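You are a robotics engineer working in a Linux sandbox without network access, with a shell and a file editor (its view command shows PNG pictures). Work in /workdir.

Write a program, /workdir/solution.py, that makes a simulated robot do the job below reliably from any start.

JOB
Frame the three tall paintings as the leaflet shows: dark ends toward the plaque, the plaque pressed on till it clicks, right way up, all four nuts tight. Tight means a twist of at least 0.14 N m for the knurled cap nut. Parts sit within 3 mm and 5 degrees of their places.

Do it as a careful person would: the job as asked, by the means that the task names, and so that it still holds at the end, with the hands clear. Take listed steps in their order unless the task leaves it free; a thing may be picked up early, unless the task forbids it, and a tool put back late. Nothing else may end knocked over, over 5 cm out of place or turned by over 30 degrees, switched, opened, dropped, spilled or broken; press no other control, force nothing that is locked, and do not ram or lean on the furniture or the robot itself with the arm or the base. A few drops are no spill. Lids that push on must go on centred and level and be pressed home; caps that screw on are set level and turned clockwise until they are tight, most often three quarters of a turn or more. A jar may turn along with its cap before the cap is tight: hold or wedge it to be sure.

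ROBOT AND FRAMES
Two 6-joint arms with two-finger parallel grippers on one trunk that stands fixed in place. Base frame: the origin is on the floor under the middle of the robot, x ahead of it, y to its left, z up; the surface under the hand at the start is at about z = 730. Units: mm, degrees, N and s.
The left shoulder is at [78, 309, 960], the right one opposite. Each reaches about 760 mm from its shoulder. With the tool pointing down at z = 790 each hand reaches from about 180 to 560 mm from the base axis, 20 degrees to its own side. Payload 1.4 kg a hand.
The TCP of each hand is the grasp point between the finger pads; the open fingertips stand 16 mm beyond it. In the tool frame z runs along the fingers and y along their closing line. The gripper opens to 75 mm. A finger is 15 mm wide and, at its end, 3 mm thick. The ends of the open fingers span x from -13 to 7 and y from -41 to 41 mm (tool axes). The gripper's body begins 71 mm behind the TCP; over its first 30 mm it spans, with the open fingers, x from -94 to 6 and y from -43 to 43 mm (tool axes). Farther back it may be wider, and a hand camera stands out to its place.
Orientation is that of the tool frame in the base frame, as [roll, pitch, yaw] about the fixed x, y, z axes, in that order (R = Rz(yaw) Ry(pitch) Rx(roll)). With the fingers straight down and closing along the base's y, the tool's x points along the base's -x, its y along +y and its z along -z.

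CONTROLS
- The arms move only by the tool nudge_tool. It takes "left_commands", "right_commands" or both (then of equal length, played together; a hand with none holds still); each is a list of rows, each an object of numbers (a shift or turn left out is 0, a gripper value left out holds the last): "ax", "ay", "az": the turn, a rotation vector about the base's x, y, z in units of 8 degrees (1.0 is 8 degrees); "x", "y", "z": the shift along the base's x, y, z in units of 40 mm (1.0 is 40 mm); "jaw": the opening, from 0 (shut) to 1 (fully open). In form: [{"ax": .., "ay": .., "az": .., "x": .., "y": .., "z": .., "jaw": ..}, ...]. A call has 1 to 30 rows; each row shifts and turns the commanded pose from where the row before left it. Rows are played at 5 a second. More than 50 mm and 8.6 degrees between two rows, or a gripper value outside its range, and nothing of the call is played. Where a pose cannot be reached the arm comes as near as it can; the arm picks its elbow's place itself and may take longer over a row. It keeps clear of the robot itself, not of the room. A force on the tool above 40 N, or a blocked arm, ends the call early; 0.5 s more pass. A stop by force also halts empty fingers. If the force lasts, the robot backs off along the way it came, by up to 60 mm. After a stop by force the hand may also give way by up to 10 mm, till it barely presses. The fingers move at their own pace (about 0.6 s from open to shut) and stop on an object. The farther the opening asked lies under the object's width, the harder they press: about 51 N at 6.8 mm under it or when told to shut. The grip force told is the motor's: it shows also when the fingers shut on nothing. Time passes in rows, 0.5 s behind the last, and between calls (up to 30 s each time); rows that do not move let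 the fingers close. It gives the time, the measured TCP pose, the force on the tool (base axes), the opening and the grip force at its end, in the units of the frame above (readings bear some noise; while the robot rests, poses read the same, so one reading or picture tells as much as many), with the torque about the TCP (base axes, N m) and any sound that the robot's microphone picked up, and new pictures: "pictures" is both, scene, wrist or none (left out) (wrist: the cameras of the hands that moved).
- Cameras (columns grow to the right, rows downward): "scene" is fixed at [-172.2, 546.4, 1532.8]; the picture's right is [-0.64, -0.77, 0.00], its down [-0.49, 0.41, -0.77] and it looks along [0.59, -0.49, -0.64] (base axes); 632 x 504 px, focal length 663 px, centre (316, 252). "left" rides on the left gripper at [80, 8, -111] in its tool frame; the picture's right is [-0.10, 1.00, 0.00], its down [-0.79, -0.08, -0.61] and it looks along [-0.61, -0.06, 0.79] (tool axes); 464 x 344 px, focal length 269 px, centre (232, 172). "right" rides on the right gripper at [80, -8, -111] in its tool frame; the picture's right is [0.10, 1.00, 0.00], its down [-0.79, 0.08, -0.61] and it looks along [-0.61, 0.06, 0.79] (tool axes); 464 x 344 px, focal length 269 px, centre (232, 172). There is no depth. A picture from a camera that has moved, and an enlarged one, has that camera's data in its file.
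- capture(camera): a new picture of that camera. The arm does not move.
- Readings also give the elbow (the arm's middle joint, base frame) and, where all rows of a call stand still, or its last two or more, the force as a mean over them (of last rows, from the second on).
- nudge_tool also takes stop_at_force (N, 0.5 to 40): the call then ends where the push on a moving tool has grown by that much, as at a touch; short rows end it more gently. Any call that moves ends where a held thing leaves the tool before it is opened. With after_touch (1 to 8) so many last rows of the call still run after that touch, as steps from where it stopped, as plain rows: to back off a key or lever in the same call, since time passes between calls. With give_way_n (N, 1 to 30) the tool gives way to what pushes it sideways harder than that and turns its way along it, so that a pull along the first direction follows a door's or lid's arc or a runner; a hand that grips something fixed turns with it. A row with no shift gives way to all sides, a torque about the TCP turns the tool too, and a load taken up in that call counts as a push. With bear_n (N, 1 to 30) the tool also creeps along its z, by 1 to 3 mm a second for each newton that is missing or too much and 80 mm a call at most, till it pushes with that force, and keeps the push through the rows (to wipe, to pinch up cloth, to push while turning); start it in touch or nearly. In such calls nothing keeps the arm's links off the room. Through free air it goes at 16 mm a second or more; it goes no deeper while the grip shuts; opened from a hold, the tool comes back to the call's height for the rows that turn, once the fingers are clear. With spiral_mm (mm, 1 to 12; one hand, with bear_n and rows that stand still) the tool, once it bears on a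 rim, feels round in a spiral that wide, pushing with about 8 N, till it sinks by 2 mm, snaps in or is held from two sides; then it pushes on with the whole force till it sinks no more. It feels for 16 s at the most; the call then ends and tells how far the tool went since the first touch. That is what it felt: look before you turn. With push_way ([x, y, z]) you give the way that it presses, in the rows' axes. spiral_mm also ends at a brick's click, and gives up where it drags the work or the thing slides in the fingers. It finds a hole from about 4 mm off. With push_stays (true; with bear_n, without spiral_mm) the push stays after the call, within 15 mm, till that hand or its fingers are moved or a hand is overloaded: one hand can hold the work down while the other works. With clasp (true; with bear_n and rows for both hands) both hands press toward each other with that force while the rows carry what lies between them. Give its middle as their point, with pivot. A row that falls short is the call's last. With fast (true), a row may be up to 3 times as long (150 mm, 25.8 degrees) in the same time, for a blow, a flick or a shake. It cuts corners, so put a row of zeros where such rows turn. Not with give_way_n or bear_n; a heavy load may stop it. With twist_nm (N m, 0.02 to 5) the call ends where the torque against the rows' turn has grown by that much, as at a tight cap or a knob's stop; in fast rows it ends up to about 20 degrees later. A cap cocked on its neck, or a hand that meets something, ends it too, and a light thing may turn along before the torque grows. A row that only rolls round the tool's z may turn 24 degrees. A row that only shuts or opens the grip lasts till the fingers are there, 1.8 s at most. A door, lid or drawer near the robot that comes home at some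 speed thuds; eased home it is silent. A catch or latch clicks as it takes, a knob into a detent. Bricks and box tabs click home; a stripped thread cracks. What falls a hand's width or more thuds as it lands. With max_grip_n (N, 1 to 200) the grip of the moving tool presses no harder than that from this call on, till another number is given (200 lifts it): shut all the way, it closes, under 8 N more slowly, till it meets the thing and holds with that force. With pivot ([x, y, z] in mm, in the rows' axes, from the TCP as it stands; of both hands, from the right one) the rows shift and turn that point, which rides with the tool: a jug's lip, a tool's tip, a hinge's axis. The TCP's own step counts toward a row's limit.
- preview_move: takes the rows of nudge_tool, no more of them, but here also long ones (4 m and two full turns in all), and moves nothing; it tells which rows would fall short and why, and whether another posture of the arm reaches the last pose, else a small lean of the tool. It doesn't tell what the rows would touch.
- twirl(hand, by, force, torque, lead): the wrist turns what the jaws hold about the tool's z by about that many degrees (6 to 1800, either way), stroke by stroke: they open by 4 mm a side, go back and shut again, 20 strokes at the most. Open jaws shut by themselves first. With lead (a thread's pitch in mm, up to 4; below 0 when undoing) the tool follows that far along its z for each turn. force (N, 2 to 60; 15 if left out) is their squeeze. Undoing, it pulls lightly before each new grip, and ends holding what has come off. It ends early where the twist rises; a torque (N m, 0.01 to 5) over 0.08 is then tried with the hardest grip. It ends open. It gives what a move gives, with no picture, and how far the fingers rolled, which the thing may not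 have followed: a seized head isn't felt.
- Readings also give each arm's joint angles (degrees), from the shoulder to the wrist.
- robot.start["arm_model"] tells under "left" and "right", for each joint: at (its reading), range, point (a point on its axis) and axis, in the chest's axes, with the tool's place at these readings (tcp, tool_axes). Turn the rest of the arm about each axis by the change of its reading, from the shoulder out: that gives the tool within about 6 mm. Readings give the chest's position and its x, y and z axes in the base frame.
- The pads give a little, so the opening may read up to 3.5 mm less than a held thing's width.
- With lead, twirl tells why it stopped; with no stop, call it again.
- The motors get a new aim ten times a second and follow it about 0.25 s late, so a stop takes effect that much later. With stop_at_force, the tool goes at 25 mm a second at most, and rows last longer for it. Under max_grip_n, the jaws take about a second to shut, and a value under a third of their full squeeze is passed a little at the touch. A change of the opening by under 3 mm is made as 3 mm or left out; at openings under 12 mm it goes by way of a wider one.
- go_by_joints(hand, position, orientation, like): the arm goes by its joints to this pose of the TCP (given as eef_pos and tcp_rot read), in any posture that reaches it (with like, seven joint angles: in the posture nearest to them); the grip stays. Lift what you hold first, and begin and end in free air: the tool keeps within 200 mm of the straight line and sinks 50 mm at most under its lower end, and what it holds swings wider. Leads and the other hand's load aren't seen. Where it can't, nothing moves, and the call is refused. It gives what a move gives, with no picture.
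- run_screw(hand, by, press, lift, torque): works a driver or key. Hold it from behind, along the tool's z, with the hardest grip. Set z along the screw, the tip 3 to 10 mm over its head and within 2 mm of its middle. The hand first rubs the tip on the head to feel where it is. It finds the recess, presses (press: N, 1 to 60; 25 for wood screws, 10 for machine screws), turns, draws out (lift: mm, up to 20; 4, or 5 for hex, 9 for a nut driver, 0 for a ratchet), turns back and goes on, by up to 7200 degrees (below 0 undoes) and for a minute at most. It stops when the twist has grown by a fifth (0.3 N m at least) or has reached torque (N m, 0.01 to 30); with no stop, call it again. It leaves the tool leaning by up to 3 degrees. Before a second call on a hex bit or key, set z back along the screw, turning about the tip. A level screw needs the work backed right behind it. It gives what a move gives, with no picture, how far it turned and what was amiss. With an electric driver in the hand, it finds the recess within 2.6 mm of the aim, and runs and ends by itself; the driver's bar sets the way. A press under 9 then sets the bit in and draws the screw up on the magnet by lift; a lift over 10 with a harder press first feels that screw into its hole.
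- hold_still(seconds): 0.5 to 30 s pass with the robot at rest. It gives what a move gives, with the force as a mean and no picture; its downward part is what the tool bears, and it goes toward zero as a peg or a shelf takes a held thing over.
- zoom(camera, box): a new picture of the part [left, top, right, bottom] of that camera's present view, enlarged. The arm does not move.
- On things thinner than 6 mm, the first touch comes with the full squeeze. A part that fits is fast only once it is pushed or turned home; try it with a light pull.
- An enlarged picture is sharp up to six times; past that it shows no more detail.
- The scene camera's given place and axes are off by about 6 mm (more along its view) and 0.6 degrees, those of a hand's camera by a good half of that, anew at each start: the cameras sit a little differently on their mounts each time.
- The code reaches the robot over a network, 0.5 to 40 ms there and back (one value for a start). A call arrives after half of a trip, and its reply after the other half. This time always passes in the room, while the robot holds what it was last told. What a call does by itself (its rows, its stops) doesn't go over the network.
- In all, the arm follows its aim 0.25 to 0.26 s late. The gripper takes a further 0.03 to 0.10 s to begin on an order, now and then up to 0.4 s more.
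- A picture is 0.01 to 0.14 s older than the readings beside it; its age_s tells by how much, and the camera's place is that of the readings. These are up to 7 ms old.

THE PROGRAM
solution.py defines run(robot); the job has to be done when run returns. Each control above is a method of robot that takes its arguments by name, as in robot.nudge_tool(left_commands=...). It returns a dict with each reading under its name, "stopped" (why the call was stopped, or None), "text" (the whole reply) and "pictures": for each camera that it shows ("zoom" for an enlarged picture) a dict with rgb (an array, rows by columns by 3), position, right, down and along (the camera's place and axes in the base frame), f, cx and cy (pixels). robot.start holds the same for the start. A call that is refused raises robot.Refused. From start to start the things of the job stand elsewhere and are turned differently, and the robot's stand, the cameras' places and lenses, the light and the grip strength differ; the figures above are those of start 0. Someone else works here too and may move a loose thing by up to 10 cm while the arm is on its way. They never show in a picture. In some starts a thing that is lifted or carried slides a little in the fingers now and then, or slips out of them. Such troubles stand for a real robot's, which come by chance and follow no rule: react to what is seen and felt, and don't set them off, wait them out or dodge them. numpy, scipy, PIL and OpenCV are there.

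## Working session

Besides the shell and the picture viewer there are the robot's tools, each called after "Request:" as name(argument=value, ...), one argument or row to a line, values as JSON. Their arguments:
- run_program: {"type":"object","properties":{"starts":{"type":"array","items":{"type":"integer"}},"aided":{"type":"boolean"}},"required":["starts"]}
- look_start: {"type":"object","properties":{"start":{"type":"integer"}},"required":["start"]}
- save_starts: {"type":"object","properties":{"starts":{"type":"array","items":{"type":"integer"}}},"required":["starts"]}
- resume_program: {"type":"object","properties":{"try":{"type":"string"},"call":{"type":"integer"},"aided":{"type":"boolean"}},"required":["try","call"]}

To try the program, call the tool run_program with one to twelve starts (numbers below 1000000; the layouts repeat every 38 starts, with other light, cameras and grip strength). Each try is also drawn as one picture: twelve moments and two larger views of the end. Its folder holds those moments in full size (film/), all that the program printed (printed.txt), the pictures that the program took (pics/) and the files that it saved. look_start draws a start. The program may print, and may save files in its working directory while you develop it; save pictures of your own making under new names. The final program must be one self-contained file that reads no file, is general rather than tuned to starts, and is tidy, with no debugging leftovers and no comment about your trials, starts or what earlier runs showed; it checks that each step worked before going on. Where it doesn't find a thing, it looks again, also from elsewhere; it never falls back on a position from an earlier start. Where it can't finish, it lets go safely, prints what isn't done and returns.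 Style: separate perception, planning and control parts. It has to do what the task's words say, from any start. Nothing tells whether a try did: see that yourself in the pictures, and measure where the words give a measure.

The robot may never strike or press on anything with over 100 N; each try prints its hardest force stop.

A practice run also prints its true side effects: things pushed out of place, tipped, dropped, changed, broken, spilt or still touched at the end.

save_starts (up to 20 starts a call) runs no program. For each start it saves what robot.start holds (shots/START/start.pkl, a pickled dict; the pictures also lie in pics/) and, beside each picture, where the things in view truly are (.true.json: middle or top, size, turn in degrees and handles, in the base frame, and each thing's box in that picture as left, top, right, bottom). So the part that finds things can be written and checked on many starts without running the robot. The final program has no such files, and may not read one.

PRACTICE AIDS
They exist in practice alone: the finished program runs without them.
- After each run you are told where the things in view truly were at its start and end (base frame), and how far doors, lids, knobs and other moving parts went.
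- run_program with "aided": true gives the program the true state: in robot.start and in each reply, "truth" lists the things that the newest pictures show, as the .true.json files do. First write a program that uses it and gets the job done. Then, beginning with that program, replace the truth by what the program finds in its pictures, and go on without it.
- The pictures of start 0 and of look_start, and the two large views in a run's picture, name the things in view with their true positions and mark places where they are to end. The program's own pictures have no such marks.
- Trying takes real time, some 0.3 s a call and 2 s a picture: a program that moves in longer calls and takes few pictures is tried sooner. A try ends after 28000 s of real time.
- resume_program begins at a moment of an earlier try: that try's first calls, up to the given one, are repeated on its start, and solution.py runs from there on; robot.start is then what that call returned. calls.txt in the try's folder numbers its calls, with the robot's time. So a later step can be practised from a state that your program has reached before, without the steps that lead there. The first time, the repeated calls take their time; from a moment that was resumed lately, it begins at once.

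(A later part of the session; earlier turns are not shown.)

```bash
cd /workdir && ls && wc -l src/*.py
```

```text
an1.py
an10.py
an11.py
an12.py
an13.py
an14.py
an15.py
an16.py
an17.py
an18.py
an19.py
an2.py
an20.py
an21.py
an22.py
an23.py
an24.py
an25.py
an26.py
an27.py
an28.py
an29.py
an3.py
an30.py
an31.py
an32.py
an33.py
an34.py
an35.py
an36.py
an4.py
an40.py
an41.py
an5.py
an50.py
an51.py
an52.py
an53.py
an54.py
an55.py
an56.py
an5b.py
an6.py
an60.py
an61.py
an62.py
an63.py
an7.py
an70.py
an71.py
an72.py
an73.py
an74.py
an75.py
an76.py
an77.py
an78.py
an79.py
an8.py
an80.py
an9.py
build.sh
cal.pkl
dev.py
devp.py
e1.py
e2.py
e3.py
e4.py
e5.py
e6.py
e7.py
ed.py
fake.py
final.sh
fits.pkl
fits2.pkl
fits3.pkl
kin0.py
lay.py
lib41.py
lib53.py
mont.py
mp.py
nn.sh
pics
plot.py
pv.py
runs
shots
sm.py
solution.py
src
src_027
src_030
src_031
start0
truth.py
v
   146 src/a_geom.py
   224 src/b_shapes.py
   129 src/c_track.py
   271 src/d_world.py
    56 src/dev_fit.py
   100 src/dev_main.py
    17 src/dev_rec.py
   281 src/e_find.py
    20 src/exp10.py
    16 src/exp11.py
    16 src/exp12.py
    13 src/exp13.py
    17 src/exp14.py
    34 src/exp15.py
    31 src/exp16.py
    31 src/exp17.py
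    22 src/exp18.py
    22 src/exp19.py
    46 src/exp2.py
    27 src/exp20.py
    46 src/exp3.py
    43 src/exp4.py
    53 src/exp5.py
    33 src/exp6.py
    11 src/exp7.py
    14 src/exp8.py
    15 src/exp9.py
   469 src/f_plan.py
   206 src/g_control.py
   661 src/h_job.py
  3070 total
```

```bash
cd /workdir && cat src/a_geom.py src/b_shapes.py
```

```text
import contextlib
import copy
import functools
import itertools
from collections import Counter
from typing import NamedTuple

import cv2
import numpy as np
from scipy.linalg import block_diag
from scipy.spatial.distance import cdist
from scipy.spatial.transform import Rotation

# ======================================================================
# Geometry helpers. Poses are 4x4 matrices; lengths in mm, angles in degrees.
# ======================================================================

EX, EY, EZ = np.eye(3)


def unit(v):
    return np.asarray(v, float) / np.linalg.norm(v)


def grid(*axes):
    return np.array(list(itertools.product(*axes)), float)


def wrap(angle, period=360.0):
    return (angle + period / 2) % period - period / 2


def rot(vector):
    """Rotation matrix of a rotation vector."""
    return cv2.Rodrigues(np.radians(np.asarray(vector, float)))[0]


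def rotvec(R):
    return Rotation.from_matrix(R).as_rotvec(degrees=True)


def pose(p=(0, 0, 0), R=None):
    T = np.eye(4)
    T[:3, 3] = p
    if R is not None:
        T[:3, :3] = R
    return T


def flat_pose(x, y, z, yaw=0.0):
    return pose((x, y, z), rot(EZ * yaw))


def inv(T):
    return pose(-T[:3, :3].T @ T[:3, 3], T[:3, :3].T)


def apply(T, points):
    return np.asarray(points, float) @ T[:3, :3].T + T[:3, 3]


def moved(T, step):
    """T shifted by step[:3] and turned about its own origin by step[3:], in the outer axes."""
    return pose(T[:3, 3] + step[:3], rot(step[3:]) @ T[:3, :3])


def step_between(A, B):
    """The step for which moved(A, step) is B."""
    return np.r_[B[:3, 3] - A[:3, 3], rotvec(B[:3, :3] @ A[:3, :3].T)]


def shifted(T, shift):
    return pose(T[:3, 3] + shift, T[:3, :3])


def raised(T, height):
    return shifted(T, EZ * height)


def swung(T, centre, turn):
    """T turned about the upright line through centre."""
    return pose(centre, rot(EZ * turn)) @ shifted(T, -centre)


def yaw_of(T):
    return np.degrees(np.arctan2(T[1, 0], T[0, 0]))


def tilt_of(T):
    return np.degrees(np.arccos(np.clip(T[2, 2], -1, 1)))


# ======================================================================
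# Arm kinematics. Joint 1 and joint 6 count anticlockwise seen from above for both arms.
# ======================================================================

BASES = {'left': np.array([60.0, 300.0, 960.0]), 'right': np.array([60.0, -300.0, 960.0])}
SHOULDER_OUT, UPPER_ARM, WRIST_DROP = 20.0, 264.0, 74.0
FOREARM, FOREARM_BEND = np.hypot(245.0, 60.0), np.degrees(np.arctan2(60.0, 245.0))
WRIST_IN_TOOL = np.array([-44.0, 0.0, -166.3])
TOOL_DOWN = np.diag([-1.0, 1.0, -1.0])
JOINT_LOW = np.array([-100.0, -40.0, 22.0, -84.0, -80.0, -115.0])
JOINT_HIGH = np.array([100.0, 110.0, 170.0, 84.0, 80.0, 115.0])


def joint_axes(hand, q):
    """A point on each joint's axis, the axes, and the TCP's orientation."""
    upper, fore, last = np.radians([q[1], q[1] + q[2] - FOREARM_BEND, q[1] + q[2] + q[3]])
    links = [(0, 0, 0), (SHOULDER_OUT, 0, 0)]
    links += [(length * np.sin(a), 0, length * np.cos(a))
              for length, a in ((UPPER_ARM, upper), (FOREARM, fore), (WRIST_DROP, last))]
    swing = rot(EZ * q[0])
    pitched = swing @ rot(EY * (q[1] + q[2] + q[3] - 180))
    rolled = pitched @ rot(EX * q[4])
    points = BASES[hand] + np.cumsum(links + [(0, 0, 0)], axis=0) @ swing.T
    axes = np.array([EZ, swing[:, 1], swing[:, 1], swing[:, 1], pitched[:, 0], rolled[:, 2]])
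    return points, axes, rolled @ rot(EZ * q[5]) @ TOOL_DOWN


def forward(hand, q):
    """Pose of the TCP at the joint angles q."""
    points, _, R = joint_axes(hand, q)
    return pose(points[5] - R @ WRIST_IN_TOOL, R)


def inverse(hand, T):
    """Joint angles for the TCP pose T (elbow up); beyond the arm's length, those of the stretched arm."""
    w = apply(T, WRIST_IN_TOOL) - BASES[hand]
    swing = np.degrees(np.arctan2(w[1], w[0]))
    M = rot(EZ * -swing) @ T[:3, :3] @ TOOL_DOWN
    side = np.degrees(np.arcsin(np.clip(-M[1, 2], -1, 1)))
    last = np.degrees(np.arctan2(M[0, 2], M[2, 2])) + 180
    spin = np.degrees(np.arctan2(M[1, 0], M[1, 1]))
    r = np.hypot(w[0], w[1]) - SHOULDER_OUT - WRIST_DROP * np.sin(np.radians(last))
    z = w[2] - WRIST_DROP * np.cos(np.radians(last))
    c = np.clip((r * r + z * z - UPPER_ARM ** 2 - FOREARM ** 2) / (2 * UPPER_ARM * FOREARM), -1, 0.9925)
    bend = np.arccos(c)
    upper = np.degrees(np.arctan2(r, z) - np.arctan2(FOREARM * np.sin(bend), UPPER_ARM + FOREARM * c))
    elbow = np.degrees(bend) + FOREARM_BEND
    return np.array([swing, upper, elbow, last - upper - elbow, side, spin])


def jacobian(hand, q):
    """The TCP's step for one degree of each joint, in columns."""
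    points, axes, R = joint_axes(hand, q)
    return np.c_[np.radians(np.cross(axes, points[5] - R @ WRIST_IN_TOOL - points)), axes].T

# ======================================================================
# Shapes of the parts. Each part's origin is the middle of its underside, x along its length.
# ======================================================================


class Shape:
    """Convex solids, which hide what lies behind them, and the edges that show in a picture."""

    def __init__(self, size):
        self.size = np.array(size, float)
        self.normals, self.offsets = np.zeros((0, 8, 3)), np.zeros((0, 8))
        self.points, self.tangents = np.zeros((0, 3)), np.zeros((0, 3))
        self.turned, self.domes = [], []

    def solid(self, normals, offsets):
        order = np.arange(8) % len(offsets)
        self.normals = np.concatenate([self.normals, [np.asarray(normals, float)[order]]])
        self.offsets = np.concatenate([self.offsets, [np.asarray(offsets, float)[order]]])

    def box(self, low, high):
        self.solid(np.r_[np.eye(3), -np.eye(3)], np.r_[high, -np.array(low)])

    def line(self, a, b, spacing):
        a, b = np.array(a, float), np.array(b, float)
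        n = max(1, round(np.linalg.norm(b - a) / spacing))
        self.points = np.r_[self.points, a + np.outer((np.arange(n) + 0.5) / n, b - a)]
        self.tangents = np.r_[self.tangents, np.tile(unit(b - a), (n, 1))]

    def loop(self, corners, spacing):
        for a, b in zip(corners, np.roll(corners, -1, axis=0)):
            self.line(a, b, spacing)

    def ring(self, x, y, z, radius, n=10):
        a = np.arange(n) * 2 * np.pi / n
        self.points = np.r_[self.points, np.c_[x + radius * np.cos(a), y + radius * np.sin(a), np.full(n, z)]]
        self.tangents = np.r_[self.tangents, np.c_[-np.sin(a), np.cos(a), np.zeros(n)]]

    def prism(self, outline, width, spacing):
        """Edges of an outline in x and z that is drawn out along y."""
        for y in (-width / 2, width / 2):
            self.loop([(x, y, z) for x, z in outline], spacing)
        for x, z in outline:
            self.line((x, -width / 2, z), (x, width / 2, z), min(spacing, 4))

    def block(self, length, width, height, spacing):
        self.box((-length / 2, -width / 2, 0), (length / 2, width / 2, height))
        self.prism([(-length / 2, 0), (length / 2, 0), (length / 2, height), (-length / 2, height)], width, spacing)

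    def post(self, x, y, low, high, radius, levels=0):
        """An upright cylinder; its two sides show at so many levels."""
        a = np.arange(6) * np.pi / 3
        normals = np.r_[np.c_[np.cos(a), np.sin(a), np.zeros(6)], [EZ, -EZ]]
        self.solid(normals, np.r_[normals[:6] @ (x, y, 0) + 0.87 * radius, high, -low])
        self.turned += [(x, y, low + (high - low) * (i + 0.5) / levels, radius) for i in range(levels)]

    def dome(self, z, radius, height):
        self.domes.append((EZ * z, np.array([radius, radius, height])))
        for share in (0.45, 0.7, 0.9):
            self.post(0, 0, z - 1, z + share * height, radius * np.sqrt(1 - share ** 2))

    def attach(self, other, T):
        """Adds the solids and edges of another, upright shape that stands at T."""
        normals = other.normals @ T[:3, :3].T
        self.normals, self.offsets = np.r_[self.normals, normals], np.r_[self.offsets, other.offsets + normals @ T[:3, 3]]
        self.points = np.r_[self.points, apply(T, other.points)]
        self.tangents = np.r_[self.tangents, other.tangents @ T[:3, :3].T]
        self.turned += [(*apply(T, np.array(point)), radius) for *point, radius in other.turned]
        self.domes += [(apply(T, centre), radii) for centre, radii in other.domes]

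    def edges(self, eye):
        """Edge points and their directions as seen from eye (in the shape's frame), hidden ones included."""
        points, tangents = [self.points], [self.tangents]
        x, y, z, radius = np.reshape(self.turned, (-1, 4)).T
        c = radius / np.maximum(np.hypot(eye[0] - x, eye[1] - y), 1e-6)
        for side in (-1, 1):
            a = np.arctan2(eye[1] - y, eye[0] - x) + side * np.arccos(np.minimum(c, 1))
            points.append(np.c_[x + radius * np.cos(a), y + radius * np.sin(a), z][c < 1])
            tangents.append(np.tile(EZ, (len(points[-1]), 1)))
        for centre, radii in self.domes:
            u = unit(np.cross(eye - centre, EZ) + 1e-9)
            v = np.cross(u, unit((eye - centre) / radii))
            a = np.linspace(0.25, np.pi - 0.25, 12)[:, None]
            points.append(centre + radii * (u * np.cos(a) + v * np.sin(a)))
            tangents.append(radii / radii[0] * (v * np.cos(a) - u * np.sin(a)))
        return np.concatenate(points), np.concatenate(tangents)

    def hides(self, points, eye, grow=-0.25):
        """Which points (in the shape's frame) have one of the solids between them and eye."""
        normals = self.normals.reshape(-1, 3)
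        gap = (self.offsets.ravel() + grow - points @ normals.T).reshape(len(points), -1, 8)
        rate = ((eye - points) @ normals.T).reshape(gap.shape)
        rate[np.abs(rate) < 1e-9] = 1e-9
        t = gap / rate
        enter = np.where(rate < 0, t, 0).max(axis=2)
        leave = np.where(rate > 0, t, 1).min(axis=2)
        return (np.maximum(enter, 0) < leave).any(axis=1)

    def distance(self, points):
        """How far the nearest of the points (in the shape's frame) lies outside the solids, at least."""
        beyond = points @ self.normals.reshape(-1, 3).T - self.offsets.ravel()
        return beyond.reshape(len(points), -1, 8).max(axis=2).min()

    def corners(self):
        return grid((-0.5, 0.5), (-0.5, 0.5), (0, 1)) * self.size


TABLE_Z, TRAY_TOP, BOARD_TOP, PAINTING_TOP = 730.0, 8.0, 10.0, 33.0
COLUMNS, PEG_ROWS, PEG_TOP = (-64, 0, 64), (-25, 45), 20.0
PLAQUE_Y, PIN_TOP = -66.0, 17.0
STUD_X, STUD_Y, STUD_TOP = 110.0, 90.0, 44.0
NUT_SEAT, THREAD_LENGTH, PITCH = 34.8, 5.6, 1.0


def board_shape():
    shape = Shape((238, 198, BOARD_TOP))
    shape.box((-119, -99, 0), (119, 99, BOARD_TOP))
    shape.prism([(-119, 2), (119, 2), (119, BOARD_TOP), (-119, BOARD_TOP)], 198, 6)
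    for x, y in itertools.product(COLUMNS, PEG_ROWS):
        shape.post(x, y, BOARD_TOP, PEG_TOP - 1, 3.0, 3)
        shape.ring(x, y, PEG_TOP - 0.5, 2.6, 8)
    for x, y in itertools.product((-STUD_X, STUD_X), (-STUD_Y, STUD_Y)):
        shape.post(x, y, BOARD_TOP, STUD_TOP - 10, 2.75, 6)
        shape.post(x, y, STUD_TOP - 10, STUD_TOP - 1, 2.75, 6)
        shape.ring(x, y, STUD_TOP - 0.5, 2.4, 10)
    for x in (-20, 20):
        shape.post(x, PLAQUE_Y, BOARD_TOP, PIN_TOP - 1.5, 2.4, 2)
    for a, b in ((28.3, 5.6), (29.7, 7.0)):
        shape.loop([(x, PLAQUE_Y + y, BOARD_TOP) for x, y in ((-a, -b), (a, -b), (a, b), (-a, b))], 6)
    return shape


def block_shape(size, spacing, holes=()):
    shape = Shape(size)
    shape.block(*size, spacing)
    for x in holes:
        shape.ring(x, 0, size[2], 3.45, 12)
    return shape


def plaque_shape():
    """What shows of the plaque's top is its bright face, inside the bevel."""
    shape = block_shape((60, 16, 14), 3)
    top = shape.points[:, 2] == 14
    shape.points[top, :2] = np.clip(shape.points[top, :2], (-29.15, -7.15), (29.15, 7.15))
    return shape


def rail_shape(length, tabs_low):
    shape = Shape((length, 18, 24))
    end, lap = length / 2, length / 2 - 18.5
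    full, cut = (0, 24) if tabs_low else (24, 0)
    shape.box((-lap, -9, 0), (lap, 9, 24))
    shape.box((-end, -9, min(full, 12)), (end, 9, max(full, 12)))
    half = [(end, full), (end, 12), (lap, 12), (lap, cut)]
    shape.prism(half + [(-x, z) for x, z in half[::-1]], 18, 5)
    for x in (9 - end, end - 9):
        shape.ring(x, 0, max(full, 12), 3.85, 12)
        shape.ring(x, 0, min(full, 12), 3.85, 12)
    return shape


def nut_shape():
    shape = Shape((19, 19, 16))
    shape.post(0, 0, 0, 11, 9.4, 5)
    shape.dome(11, 8.7, 5)
    shape.ring(0, 0, 0.1, 9.4, 24)
    shape.ring(0, 0, 0.2, 3.2, 12)
    shape.ring(0, 0, 10.9, 9.4, 24)
    return shape


PAINTING = block_shape((120, 50, 16), 4)
SHAPES = {'board': board_shape(), 'cleat': block_shape((106, 36, 14), 4, (-35, 35)),
          'orange painting': PAINTING, 'pink painting': PAINTING, 'blue painting': PAINTING,
          'plaque': plaque_shape(), 'long rail': rail_shape(238, True),
          'short rail': rail_shape(198, False), 'nut': nut_shape()}

# The hand, in its tool frame. A finger's sections: height over the tip, back edge, outer and inner face.
FINGER_TIP, FINGER_FRONT, FULL_OPENING = 16.0, 6.0, 75.0
FINGER_SECTIONS = np.array([(0, -8.5, 3.2, 0.5), (28, -36.5, 8.2, 1.2), (50, -58.5, 17.5, 2.2), (68, -94.0, 24.0, 2.2),
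                            (88, -94.0, 26.0, 2.2)])
PAD = pose((-2, 0, 10))
PALM = grid((-94, 6), (-45, 45), (-64, -101))
HAND_BULK = np.r_[grid(np.linspace(-94, 6, 9), np.linspace(-43, 43, 8), [-71]),
                  grid(np.linspace(-94, 6, 9), (-50, 50), (-101, -150)),
                  grid((66, 78, 90, 102), (-20, -7, 7, 20), (-100, -134)), [(-44, 0, -240)]]


def finger_sections(opening):
    """For each of the two fingers, the corners of its sections."""
    return np.array([[[(x, side * (opening / 2 + y), FINGER_TIP - up) for x in (back, FINGER_FRONT) for y in faces]
                      for up, back, *faces in FINGER_SECTIONS] for side in (-1, 1)])


@functools.lru_cache(maxsize=64)
def finger_points(opening):
    """Points all over the two fingers."""
    points = []
    for up in (0, 3, 6, 10, 14, 19, 25, 32, 40, 50, 60, 68):
        back, thick = (np.interp(up, FINGER_SECTIONS[:, 0], FINGER_SECTIONS[:, k]) for k in (1, 2))
        across = np.array([-thick, 0, opening, opening + thick]) - opening / 2
        points.append(grid(np.linspace(back, FINGER_FRONT, 4 + up // 6), across, [FINGER_TIP - up]))
    return np.concatenate(points)


def open_hand_shape(hand):
    """The outline of the open hand as its own camera sees it."""
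    shape = Shape((100, 120, 90))
    shape.box((-94, -43, -101), (-90, 43, -95))
    outline = [(6, 59.8, -45.5), (6, 45.7, -11.5), (6, 40.7, 15.8), (6, 38.0, 15.8), (-8.5, 38.4, 15.8), (-48.5, 41.2, -23.5)]
    for side in (-1, 1):
        corners = np.array(outline) * (1, side, 1)
        for a, b in zip(corners, corners[1:]):
            shape.line(a, b, 2)
    side = 1 if hand == 'left' else -1
    shape.line((6, 5 * side, -64), (6, 22 * side, -64), 2)
    return shape


def camera_in_tool(hand):
    side = 1 if hand == 'left' else -1
    R = rot(EZ * 5.6 * side) @ rot(EY * -37.7) @ rot(EZ * 90)
    return pose(rot(EZ * 5.6 * side) @ (80.8, -0.4 * side, -110.7), R)
```

```bash
cd /workdir && cat src/e_find.py
```

```text
# ======================================================================
# Perception: finding things by colour and size on a map of the table
# ======================================================================

MAP_STEP = 2.0
MAP_X, MAP_Y = np.meshgrid(np.arange(170, 800, MAP_STEP), np.arange(-680, 680, MAP_STEP), indexing='ij')
IN_REACH = np.hypot(MAP_X - 60, np.abs(MAP_Y) - 300) < 650

# Hue and its tolerance (degrees), least and most saturation, least texture; all on logarithms of the colours.
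COLOURS = {'cleat': (59, 10, 0.25, 0.7, 0), 'orange painting': (60, 20, 0.15, 2, 0.04),
           'pink painting': (-30, 15, 0.15, 3, 0.03), 'blue painting': (-146, 20, 0.12, 2, 0.06),
           'dark end': (-98, 22, 0.08, 1, 0), 'rail': (37, 11, 0.17, 0.65, 0),
           'plaque': (75, 8, 0.55, 2, 0.06), 'nut': (77, 10, 0.3, 3, 0.25), 'rag': (85, 20, 0.5, 9, 0), 'mat': (-137, 15, 0.2, 0.6, 0),
           'green tray': (142, 22, 0.18, 0.6, 0), 'yellow tray': (66, 10, 0.25, 0.5, 0)}
RESTING_SPREAD = {'nut': (3, 3, 4, 3, 3, 0.1),
                  'long rail': (5, 3, 4, 7, 1.5, 2), 'short rail': (5, 3, 4, 7, 1.5, 2)}


def soft_step(x, width):
    return np.clip(0.5 + x / width, 0, 1)


def family(kind):
    return 'rail' if kind.endswith('rail') else kind


def found_spread(kind):
    """The doubt about the pose of a part that has just been found or let go."""
    return (1.5, 1.5, 1.5) + {'nut': (2, 2, 0.1), 'rail': (2, 0.5, 0.5)}.get(family(kind), (1, 0.7, 1))


class TableMap:
    """The views laid together, from above, on a level plane."""

    def __init__(self, views, height, casts):
        points = np.dstack([MAP_X, MAP_Y, np.full_like(MAP_X, TABLE_Z + height)])
        total, weights = 0, 1e-9
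        for view in views:
            logs = np.log(view.rgb + 8) - np.float32(casts.get(view.hand, 0))
            grey = logs.mean(2)
            texture = np.sqrt(np.maximum(cv2.blur(grey * grey, (7, 7)) - cv2.blur(grey, (7, 7)) ** 2, 0))
            ray = points - view.T[:3, 3]
            weight = view.shows(points) * (ray[..., 2] ** 2 / (ray ** 2).sum(2)) ** 6
            total = total + view.sample(view.project(points)[0], np.dstack([logs, texture])) * weight[..., None]
            weights = weights + weight
        red, green, blue, self.texture = np.moveaxis(total / weights[..., None], 2, 0)
        self.hue = np.degrees(np.arctan2(green - blue, red - green))
        self.saturation, self.light = np.hypot(green - blue, red - green), (red + green + blue) / 3
        self.seen = weights > 1e-4

    def likeness(self, name):
        if name == 'board':
            return self.seen * soft_step(0.25 - self.saturation, 0.1) * soft_step(4.9 - self.light, 0.3) * (1 - self.likeness('mat'))
        hue, tolerance, least, most, texture = COLOURS[name]
        like = (soft_step(tolerance - np.abs(wrap(self.hue - hue)), tolerance / 2) * self.seen
                * soft_step(np.minimum(self.saturation - least, most - self.saturation), 0.1)
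                * soft_step(self.texture - texture + 0.02, 0.04))
        if name == 'nut':
            rag = cv2.morphologyEx(np.uint8(self.likeness('rag') > 0.5), cv2.MORPH_OPEN, np.ones((16, 16)))
            return like * (1 - cv2.dilate(rag, np.ones((31, 31))))
        return np.maximum(like, self.likeness('dark end')) if name.endswith('painting') else like


def footprint(shape, T, grow=0.0):
    """The cells of the map that lie under a shape."""
    corners = apply(T, shape.corners() + grow * np.sign(shape.corners()) * (1, 1, 0))[:, :2]
    cells = ((corners - (MAP_X[0, 0], MAP_Y[0, 0])) / MAP_STEP)[:, ::-1].round().astype(np.int32)
    return cv2.fillConvexPoly(np.zeros(MAP_X.shape, np.uint8), cv2.convexHull(cells), 1) > 0


def best_rectangles(likeness, length, width, count):
    """Places (score, x, y, yaw) of rectangles that are full of the likeness and have none around them."""
    side = int(np.hypot(*likeness.shape)) + 1
    middle = np.array(likeness.shape[::-1]) / 2
    inner = (int(width / MAP_STEP) | 1, int(length / MAP_STEP) | 1)
    outer = (inner[0] + 8, inner[1] + 8)
    best, yaws = np.zeros(likeness.shape, np.float32), np.zeros(likeness.shape)
    for yaw in np.arange(0, 180, np.clip(700 / length, 3, 10) if length != width else 180):
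        M = cv2.getRotationMatrix2D(tuple(middle), -yaw, 1)
        M[:, 2] += side / 2 - middle
        turned = cv2.warpAffine(np.float32(likeness), M, (side, side))
        inside, whole = cv2.blur(turned, inner), cv2.blur(turned, outer)
        around = (whole * np.prod(outer) - inside * np.prod(inner)) / (np.prod(outer) - np.prod(inner))
        score = cv2.warpAffine(inside - around, M, likeness.shape[::-1], flags=cv2.INTER_LINEAR | cv2.WARP_INVERSE_MAP)
        yaws[score > best] = yaw
        best = np.maximum(best, score)
    found = []
    while len(found) < count and best.max() > 0.2:
        cell = np.unravel_index(best.argmax(), best.shape)
        found.append((float(best[cell]), MAP_X[cell], MAP_Y[cell], yaws[cell]))
        best[footprint(Shape((length, width, 1)), flat_pose(*found[-1][1:3], 0, yaws[cell]), 4)] = 0
    return found


def resting_poses(kind, x, y, yaw, ground):
    """The ways in which a thing may lie with its middle about over x, y: its pose, the spread of that, and how odd it is."""
    size, heading = SHAPES[kind].size, rot(EZ * yaw)
    spread = np.array(RESTING_SPREAD.get(kind, (3, 3, 4, 0.7, 1, 3)), float)
    ways = [(heading, size[2], spread, 0)]
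    if kind == 'nut':
        ways += [(rot(EZ * a) @ rot(EY * tilt), size[0], spread + (0, 0, 0, 9, 9, 0), 0.02)
                 for tilt in (30, 90) for a in range(0, 360, 45)] + [(rot(EY * 180), size[2], spread, 0.06)]
    elif family(kind) == 'rail':
        ways += [(heading @ rot(EX * roll), size[1], spread, 0.03) for roll in (90, -90)]
        ways += [(heading @ rot(EX * 180), size[2], spread, 0.1), (heading, size[2] + 16, spread + (0, 0, 2, 0, 4, 0), 0.08)]
    else:
        ways += [(heading @ rot(turn), size[2] + 12, (4, 4, 6, 7, 5, 4), 0.08)
                 for turn in ((0, 0, 0), (16, 0, 0), (-16, 0, 0), (0, 11, 0), (0, -11, 0))]
    return [(pose((x, y, TABLE_Z + ground + height / 2) - R[:, 2] * size[2] / 2, R), spread, oddness)
            for R, height, spread, oddness in ways]


def spread_about_middle(kind, T, spread):
    G = lever(pose(apply(T, EZ * SHAPES[kind].size[2] / 2)), T) @ both(T[:3, :3])
    return G @ np.diag(np.square(spread)) @ G.T


def best_views(views, shape, T, count):
    """The views that show most of a shape, and largest."""
    def worth(view):
        return view.shows(apply(T, shape.points)).mean() / np.linalg.norm(view.T[:3, 3] - T[:3, 3])
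    return [view for view in sorted(views, key=worth, reverse=True)[:count] if worth(view) > 0]


def dark_end_first(views, T):
    """A painting's pose, turned so that its dark end lies at its negative x."""
    patch = grid(range(34, 58, 4), range(-20, 21, 5), [16])
    votes = 0
    for view in views:
        ends = [apply(T, patch * (side, 1, 1)) for side in (-1, 1)]
        if min(view.shows(end).mean() for end in ends) > 0.3:
            low, high = (np.log(view.sample(view.project(end[view.shows(end)])[0][None]).max(2) + 8).mean() for end in ends)
            votes += high - low
    return T if votes >= 0 else T @ flat_pose(0, 0, 0, 180)


def reading_way(view, plaque):
    """Positive where the plaque's title reads along its x, negative where against it: the gap between its words tells."""
    T = fit_edges([view], plaque.shape, plaque.T, plaque.doubt((1, 1, 1, 0.5, 0.5, 1)), []).T
    xs, ys = np.arange(-28, 28, 0.25), np.arange(-1.5, 1.6, 0.5)
    uv = view.project(apply(T, grid(xs, ys, [14])))[0].reshape(len(xs), len(ys), 2)
    light = np.log(view.sample(uv).max(2) + 8)
    ink = (cv2.morphologyEx(light, cv2.MORPH_CLOSE, np.ones((21, 1), np.uint8)) - light).mean(1)
    first, last = xs[ink >= 0.4 * np.percentile(ink, 95)][[0, -1]]
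    if last - first < 44:
        return 0.0
    before, after = (ink[np.abs((xs - first) / (last - first) - share) < 0.035].mean() for share in (0.33, 0.67))
    return (before - after) / (before + after + 0.02)


def bore_vote(view, kind, T):
    """A gain in match where a nut at T would show its dark hole and does; a loss where it doesn't."""
    angles = np.radians(np.arange(0, 360, 22.5))
    inside, outside = (apply(T, radius * np.c_[np.cos(angles), np.sin(angles), 0 * angles]) for radius in (1.5, 5.5))
    if kind != 'nut' or unit(T[:3, 3] - view.T[:3, 3]) @ T[:3, 2] < 0.5 or not view.shows(outside).all():
        return 0.0
    dark, bright = (np.log(view.sample(view.project(ring)[0][None])[0, :, :2].sum(1) + 16) for ring in (inside, outside))
    return float(np.interp(np.percentile(bright - dark, 20), (0.45, 0.9), (-0.05, 0.3)))


def agreement(views, kind, T, others):
    """How well a part at about T matches the views, which may disagree a little among themselves."""
    cov = spread_about_middle(kind, T, (0.7, 0.7, 0.7) + (1.5, 1.5, 0.1) if kind == 'nut' else (0.7, 0.7, 0.7, 0.5, 0.3, 0.3))
    fits = [fit_edges([view], SHAPES[kind], T, cov, others) for view in views]
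    total = sum((fit.match + bore_vote(view, kind, fit.T)) * fit.count for view, fit in zip(views, fits))
    return total / max(sum(fit.count for fit in fits), 20)


def identify(views, kind, place, others, ground):
    """The way of lying, at a place on the map, that agrees best with the views: its match and its pose."""
    ways = resting_poses(kind, *place, ground)
    chosen = best_views(views, SHAPES[kind], ways[0][0], 4)
    fits = [(fit_edges(chosen, SHAPES[kind], T, spread_about_middle(kind, T, spread), others), oddness) for T, spread, oddness in ways]
    fits.sort(key=lambda way: way[1] - way[0].match - max((bore_vote(view, kind, way[0].T) for view in chosen), default=0))
    match, T = max(((agreement(chosen, kind, fit.T, others) - oddness, fit.T) for fit, oddness in fits[:4]), key=lambda way: way[0])
    return match, dark_end_first(views, T) if kind.endswith('painting') else T


def drop_double(world, views, thing):
    """Where a part has been found inside another, one of them is mistaken: forgets that which fits the views worse."""
    for other in world.loose_parts():
        if other is not thing and other.shape.distance(apply(inv(other.T), thing.middle[None])) < -2:
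            world.things.remove(min(thing, other, key=lambda part: agreement(
                best_views([world.aim(view) for view in views], part.shape, part.T, 4), part.kind, part.T, [])))
            return


def find_parts(world, views, wanted, area=True, grounds=(TRAY_TOP / 2,)):
    """Adds to the world those of the wanted kinds that lie in that area of the map, on something about so high."""
    wanted = list(wanted)
    for name in ('pink painting', 'blue painting', 'cleat', 'orange painting', 'rail', 'plaque', 'nut'):
        kinds, options, found = sorted({kind for kind in wanted if family(kind) == name}), [], []
        for ground in grounds if kinds else ():
            height = ground + 4 + 0.7 * SHAPES[kinds[0]].size[2] - 3 * (name == 'nut')
            likeness = TableMap([world.aim(view) for view in views], height, world.casts).likeness(name) * (area & IN_REACH)
            if ground > TRAY_TOP:
                likeness *= np.any([footprint(thing.shape, thing.T, 15) for thing in world.things if thing.kind != 'nut'], axis=0)
            for thing in world.things[1:]:
                if thing.middle[2] > TABLE_Z + ground or family(thing.kind) == name:
                    likeness[footprint(thing.shape, thing.T, 1)] = 0
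            for kind in kinds:
                length, width = SHAPES[kind].size[:2]
                for score, *place in best_rectangles(likeness, length, width, sum(k in kinds for k in wanted) + 2):
                    match, T = identify(views, kind, place, world.bodies(), ground + 1)
                    options += [(score + 2 * match + length / 400, kind, T, likeness)] * (match > least_match(kind))
        free = np.ones(MAP_X.shape)
        for _, kind, T, likeness in sorted(options, key=lambda option: -option[0]):
            cells = footprint(SHAPES[kind], T, -2)
            if kind in wanted and (likeness * free)[cells].mean() > 0.25:
                wanted.remove(kind)
                found.append(world.add(kind, T, found_spread(kind)))
                free[cells] = 0
        world.absorb(views, found)
        for thing in found:
            drop_double(world, views, thing)


def find_fixtures(world, views):
    """Finds the mat, the trays and the bare table beside them by their colours. The leaflet stands at the mat's far end."""
    table = TableMap([world.aim(view) for view in views], TRAY_TOP, world.casts)
    covered = np.any([footprint(thing.shape, thing.T, 8) for thing in world.things], axis=0)
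    for name, height in (('mat', 0), ('green tray', TRAY_TOP), ('yellow tray', TRAY_TOP)):
        cells = cv2.morphologyEx(np.uint8((table.likeness(name) > 0.5) & ~covered), cv2.MORPH_OPEN, np.ones((3, 3)))
        count, labels = cv2.connectedComponents(cv2.dilate(cells, np.ones((21, 21), np.uint8)))
        if count < 2:
            return False
        cells = (cells > 0) & (labels == np.bincount(labels[cells > 0]).argmax())
        (x, y), size, yaw = cv2.minAreaRect(np.float32(np.c_[MAP_X[cells], MAP_Y[cells]]))
        world.fixtures[name] = block_shape((*np.subtract(size, height), height + 1), 1000), flat_pose(x, y, TABLE_Z - 1, yaw)
    shape, T = world.fixtures['mat']
    near = pose((apply(T, shape.corners())[:, 0].min(), T[1, 3], TABLE_Z))
    world.fixtures['leaflet'] = block_shape((100, 560, 400), 1000), near @ pose((400, 0, -10), rot(EY * 12))
    rags = cv2.morphologyEx(np.uint8((table.saturation > 0.5) & ~covered), cv2.MORPH_OPEN, np.ones((15, 15)))
    beside = footprint(*world.fixtures['green tray'], 120) | footprint(*world.fixtures['yellow tray'], 120)
    world.bare = beside & table.seen & (np.abs(MAP_X - near[0, 3] - 140) < 155) & (cv2.dilate(rags, np.ones((51, 51))) == 0)
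    return True


def feel_ground(world, thing):
    """Where a part lies wholly on a tray or wholly on the table, takes in that it lies level and at that height."""
    T, points = thing.T, apply(thing.T, thing.shape.points)
    trays = [body for name, body in world.fixtures.items() if name.endswith('tray')]
    beyond = np.min([(np.abs(apply(inv(at), points)) - shape.size / 2)[:, :2].max(1) for shape, at in trays], axis=0)
    k = np.abs(T[2, :3]).argmax()
    ground = TABLE_Z + TRAY_TOP * (beyond.max() < 0)
    step = np.r_[0, 0, ground + thing.shape.size[k] / 2 - thing.middle[2], np.degrees(np.cross(T[:3, k] * np.sign(T[2, k]), EZ))]
    if (beyond.max() < 0 or beyond.min() > 4) and abs(step[2]) < 4 and np.linalg.norm(step[3:]) < (7 if thing.kind == 'nut' else 3):
        world.constrain(thing, step, (999, 999, 0.4, 0.3, 0.3, 999))
        note('   ground', thing.kind, step[2:5])


def colour_cast(views, board):
    """The colour that a camera gives to the grey board, as logarithms about their mean."""
    points = apply(board.T, grid(range(-100, 101, 10), range(-45, 90, 10), [BOARD_TOP]))
    logs = np.log(np.concatenate([view.sample(view.project(points)[0][None])[0][view.shows(points)] for view in views]) + 8)
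    return np.median(logs - logs.mean(1)[:, None], axis=0) if len(logs) else np.zeros(3)


def fit_board(world, views, T):
    """Puts the board near T and calibrates the arms on it. Returns how well it matches the views."""
    world.put(world.board, None, T, (12, 12, 0.15, 0.05, 0.05, 5))
    views = best_views([world.aim(view) for view in views], world.board.shape, T, 12)
    return match_of(world.absorb(views, world.assembly(), least=0.5).sum(0)) or 0


def find_board(world, views):
    """Finds the board, with whatever sits on it. Returns whether it was found."""
    table = TableMap([world.aim(view) for view in views], BOARD_TOP, world.casts)
    names = {family(thing.kind) for thing in world.assembly()}
    likeness, trials = np.max([table.likeness(name) for name in names], axis=0), [(0, None)]
    for _, x, y, yaw in best_rectangles(likeness, *world.board.shape.size[:2], 2):
        for turn in (0, 180, 90, 270):
            T = flat_pose(x, y, TABLE_Z, yaw + turn)
            if len(names) == 1 or abs(wrap(yaw + turn - yaw_of(world.board.T))) < 60:
                trials.append((fit_board(copy.deepcopy(world), views, T), T))
        if max(match for match, _ in trials) > 0.6:
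            break
    match, T = max(trials, key=lambda trial: trial[0])
    return match > 0.55 and fit_board(world, views, T) > 0.55
```

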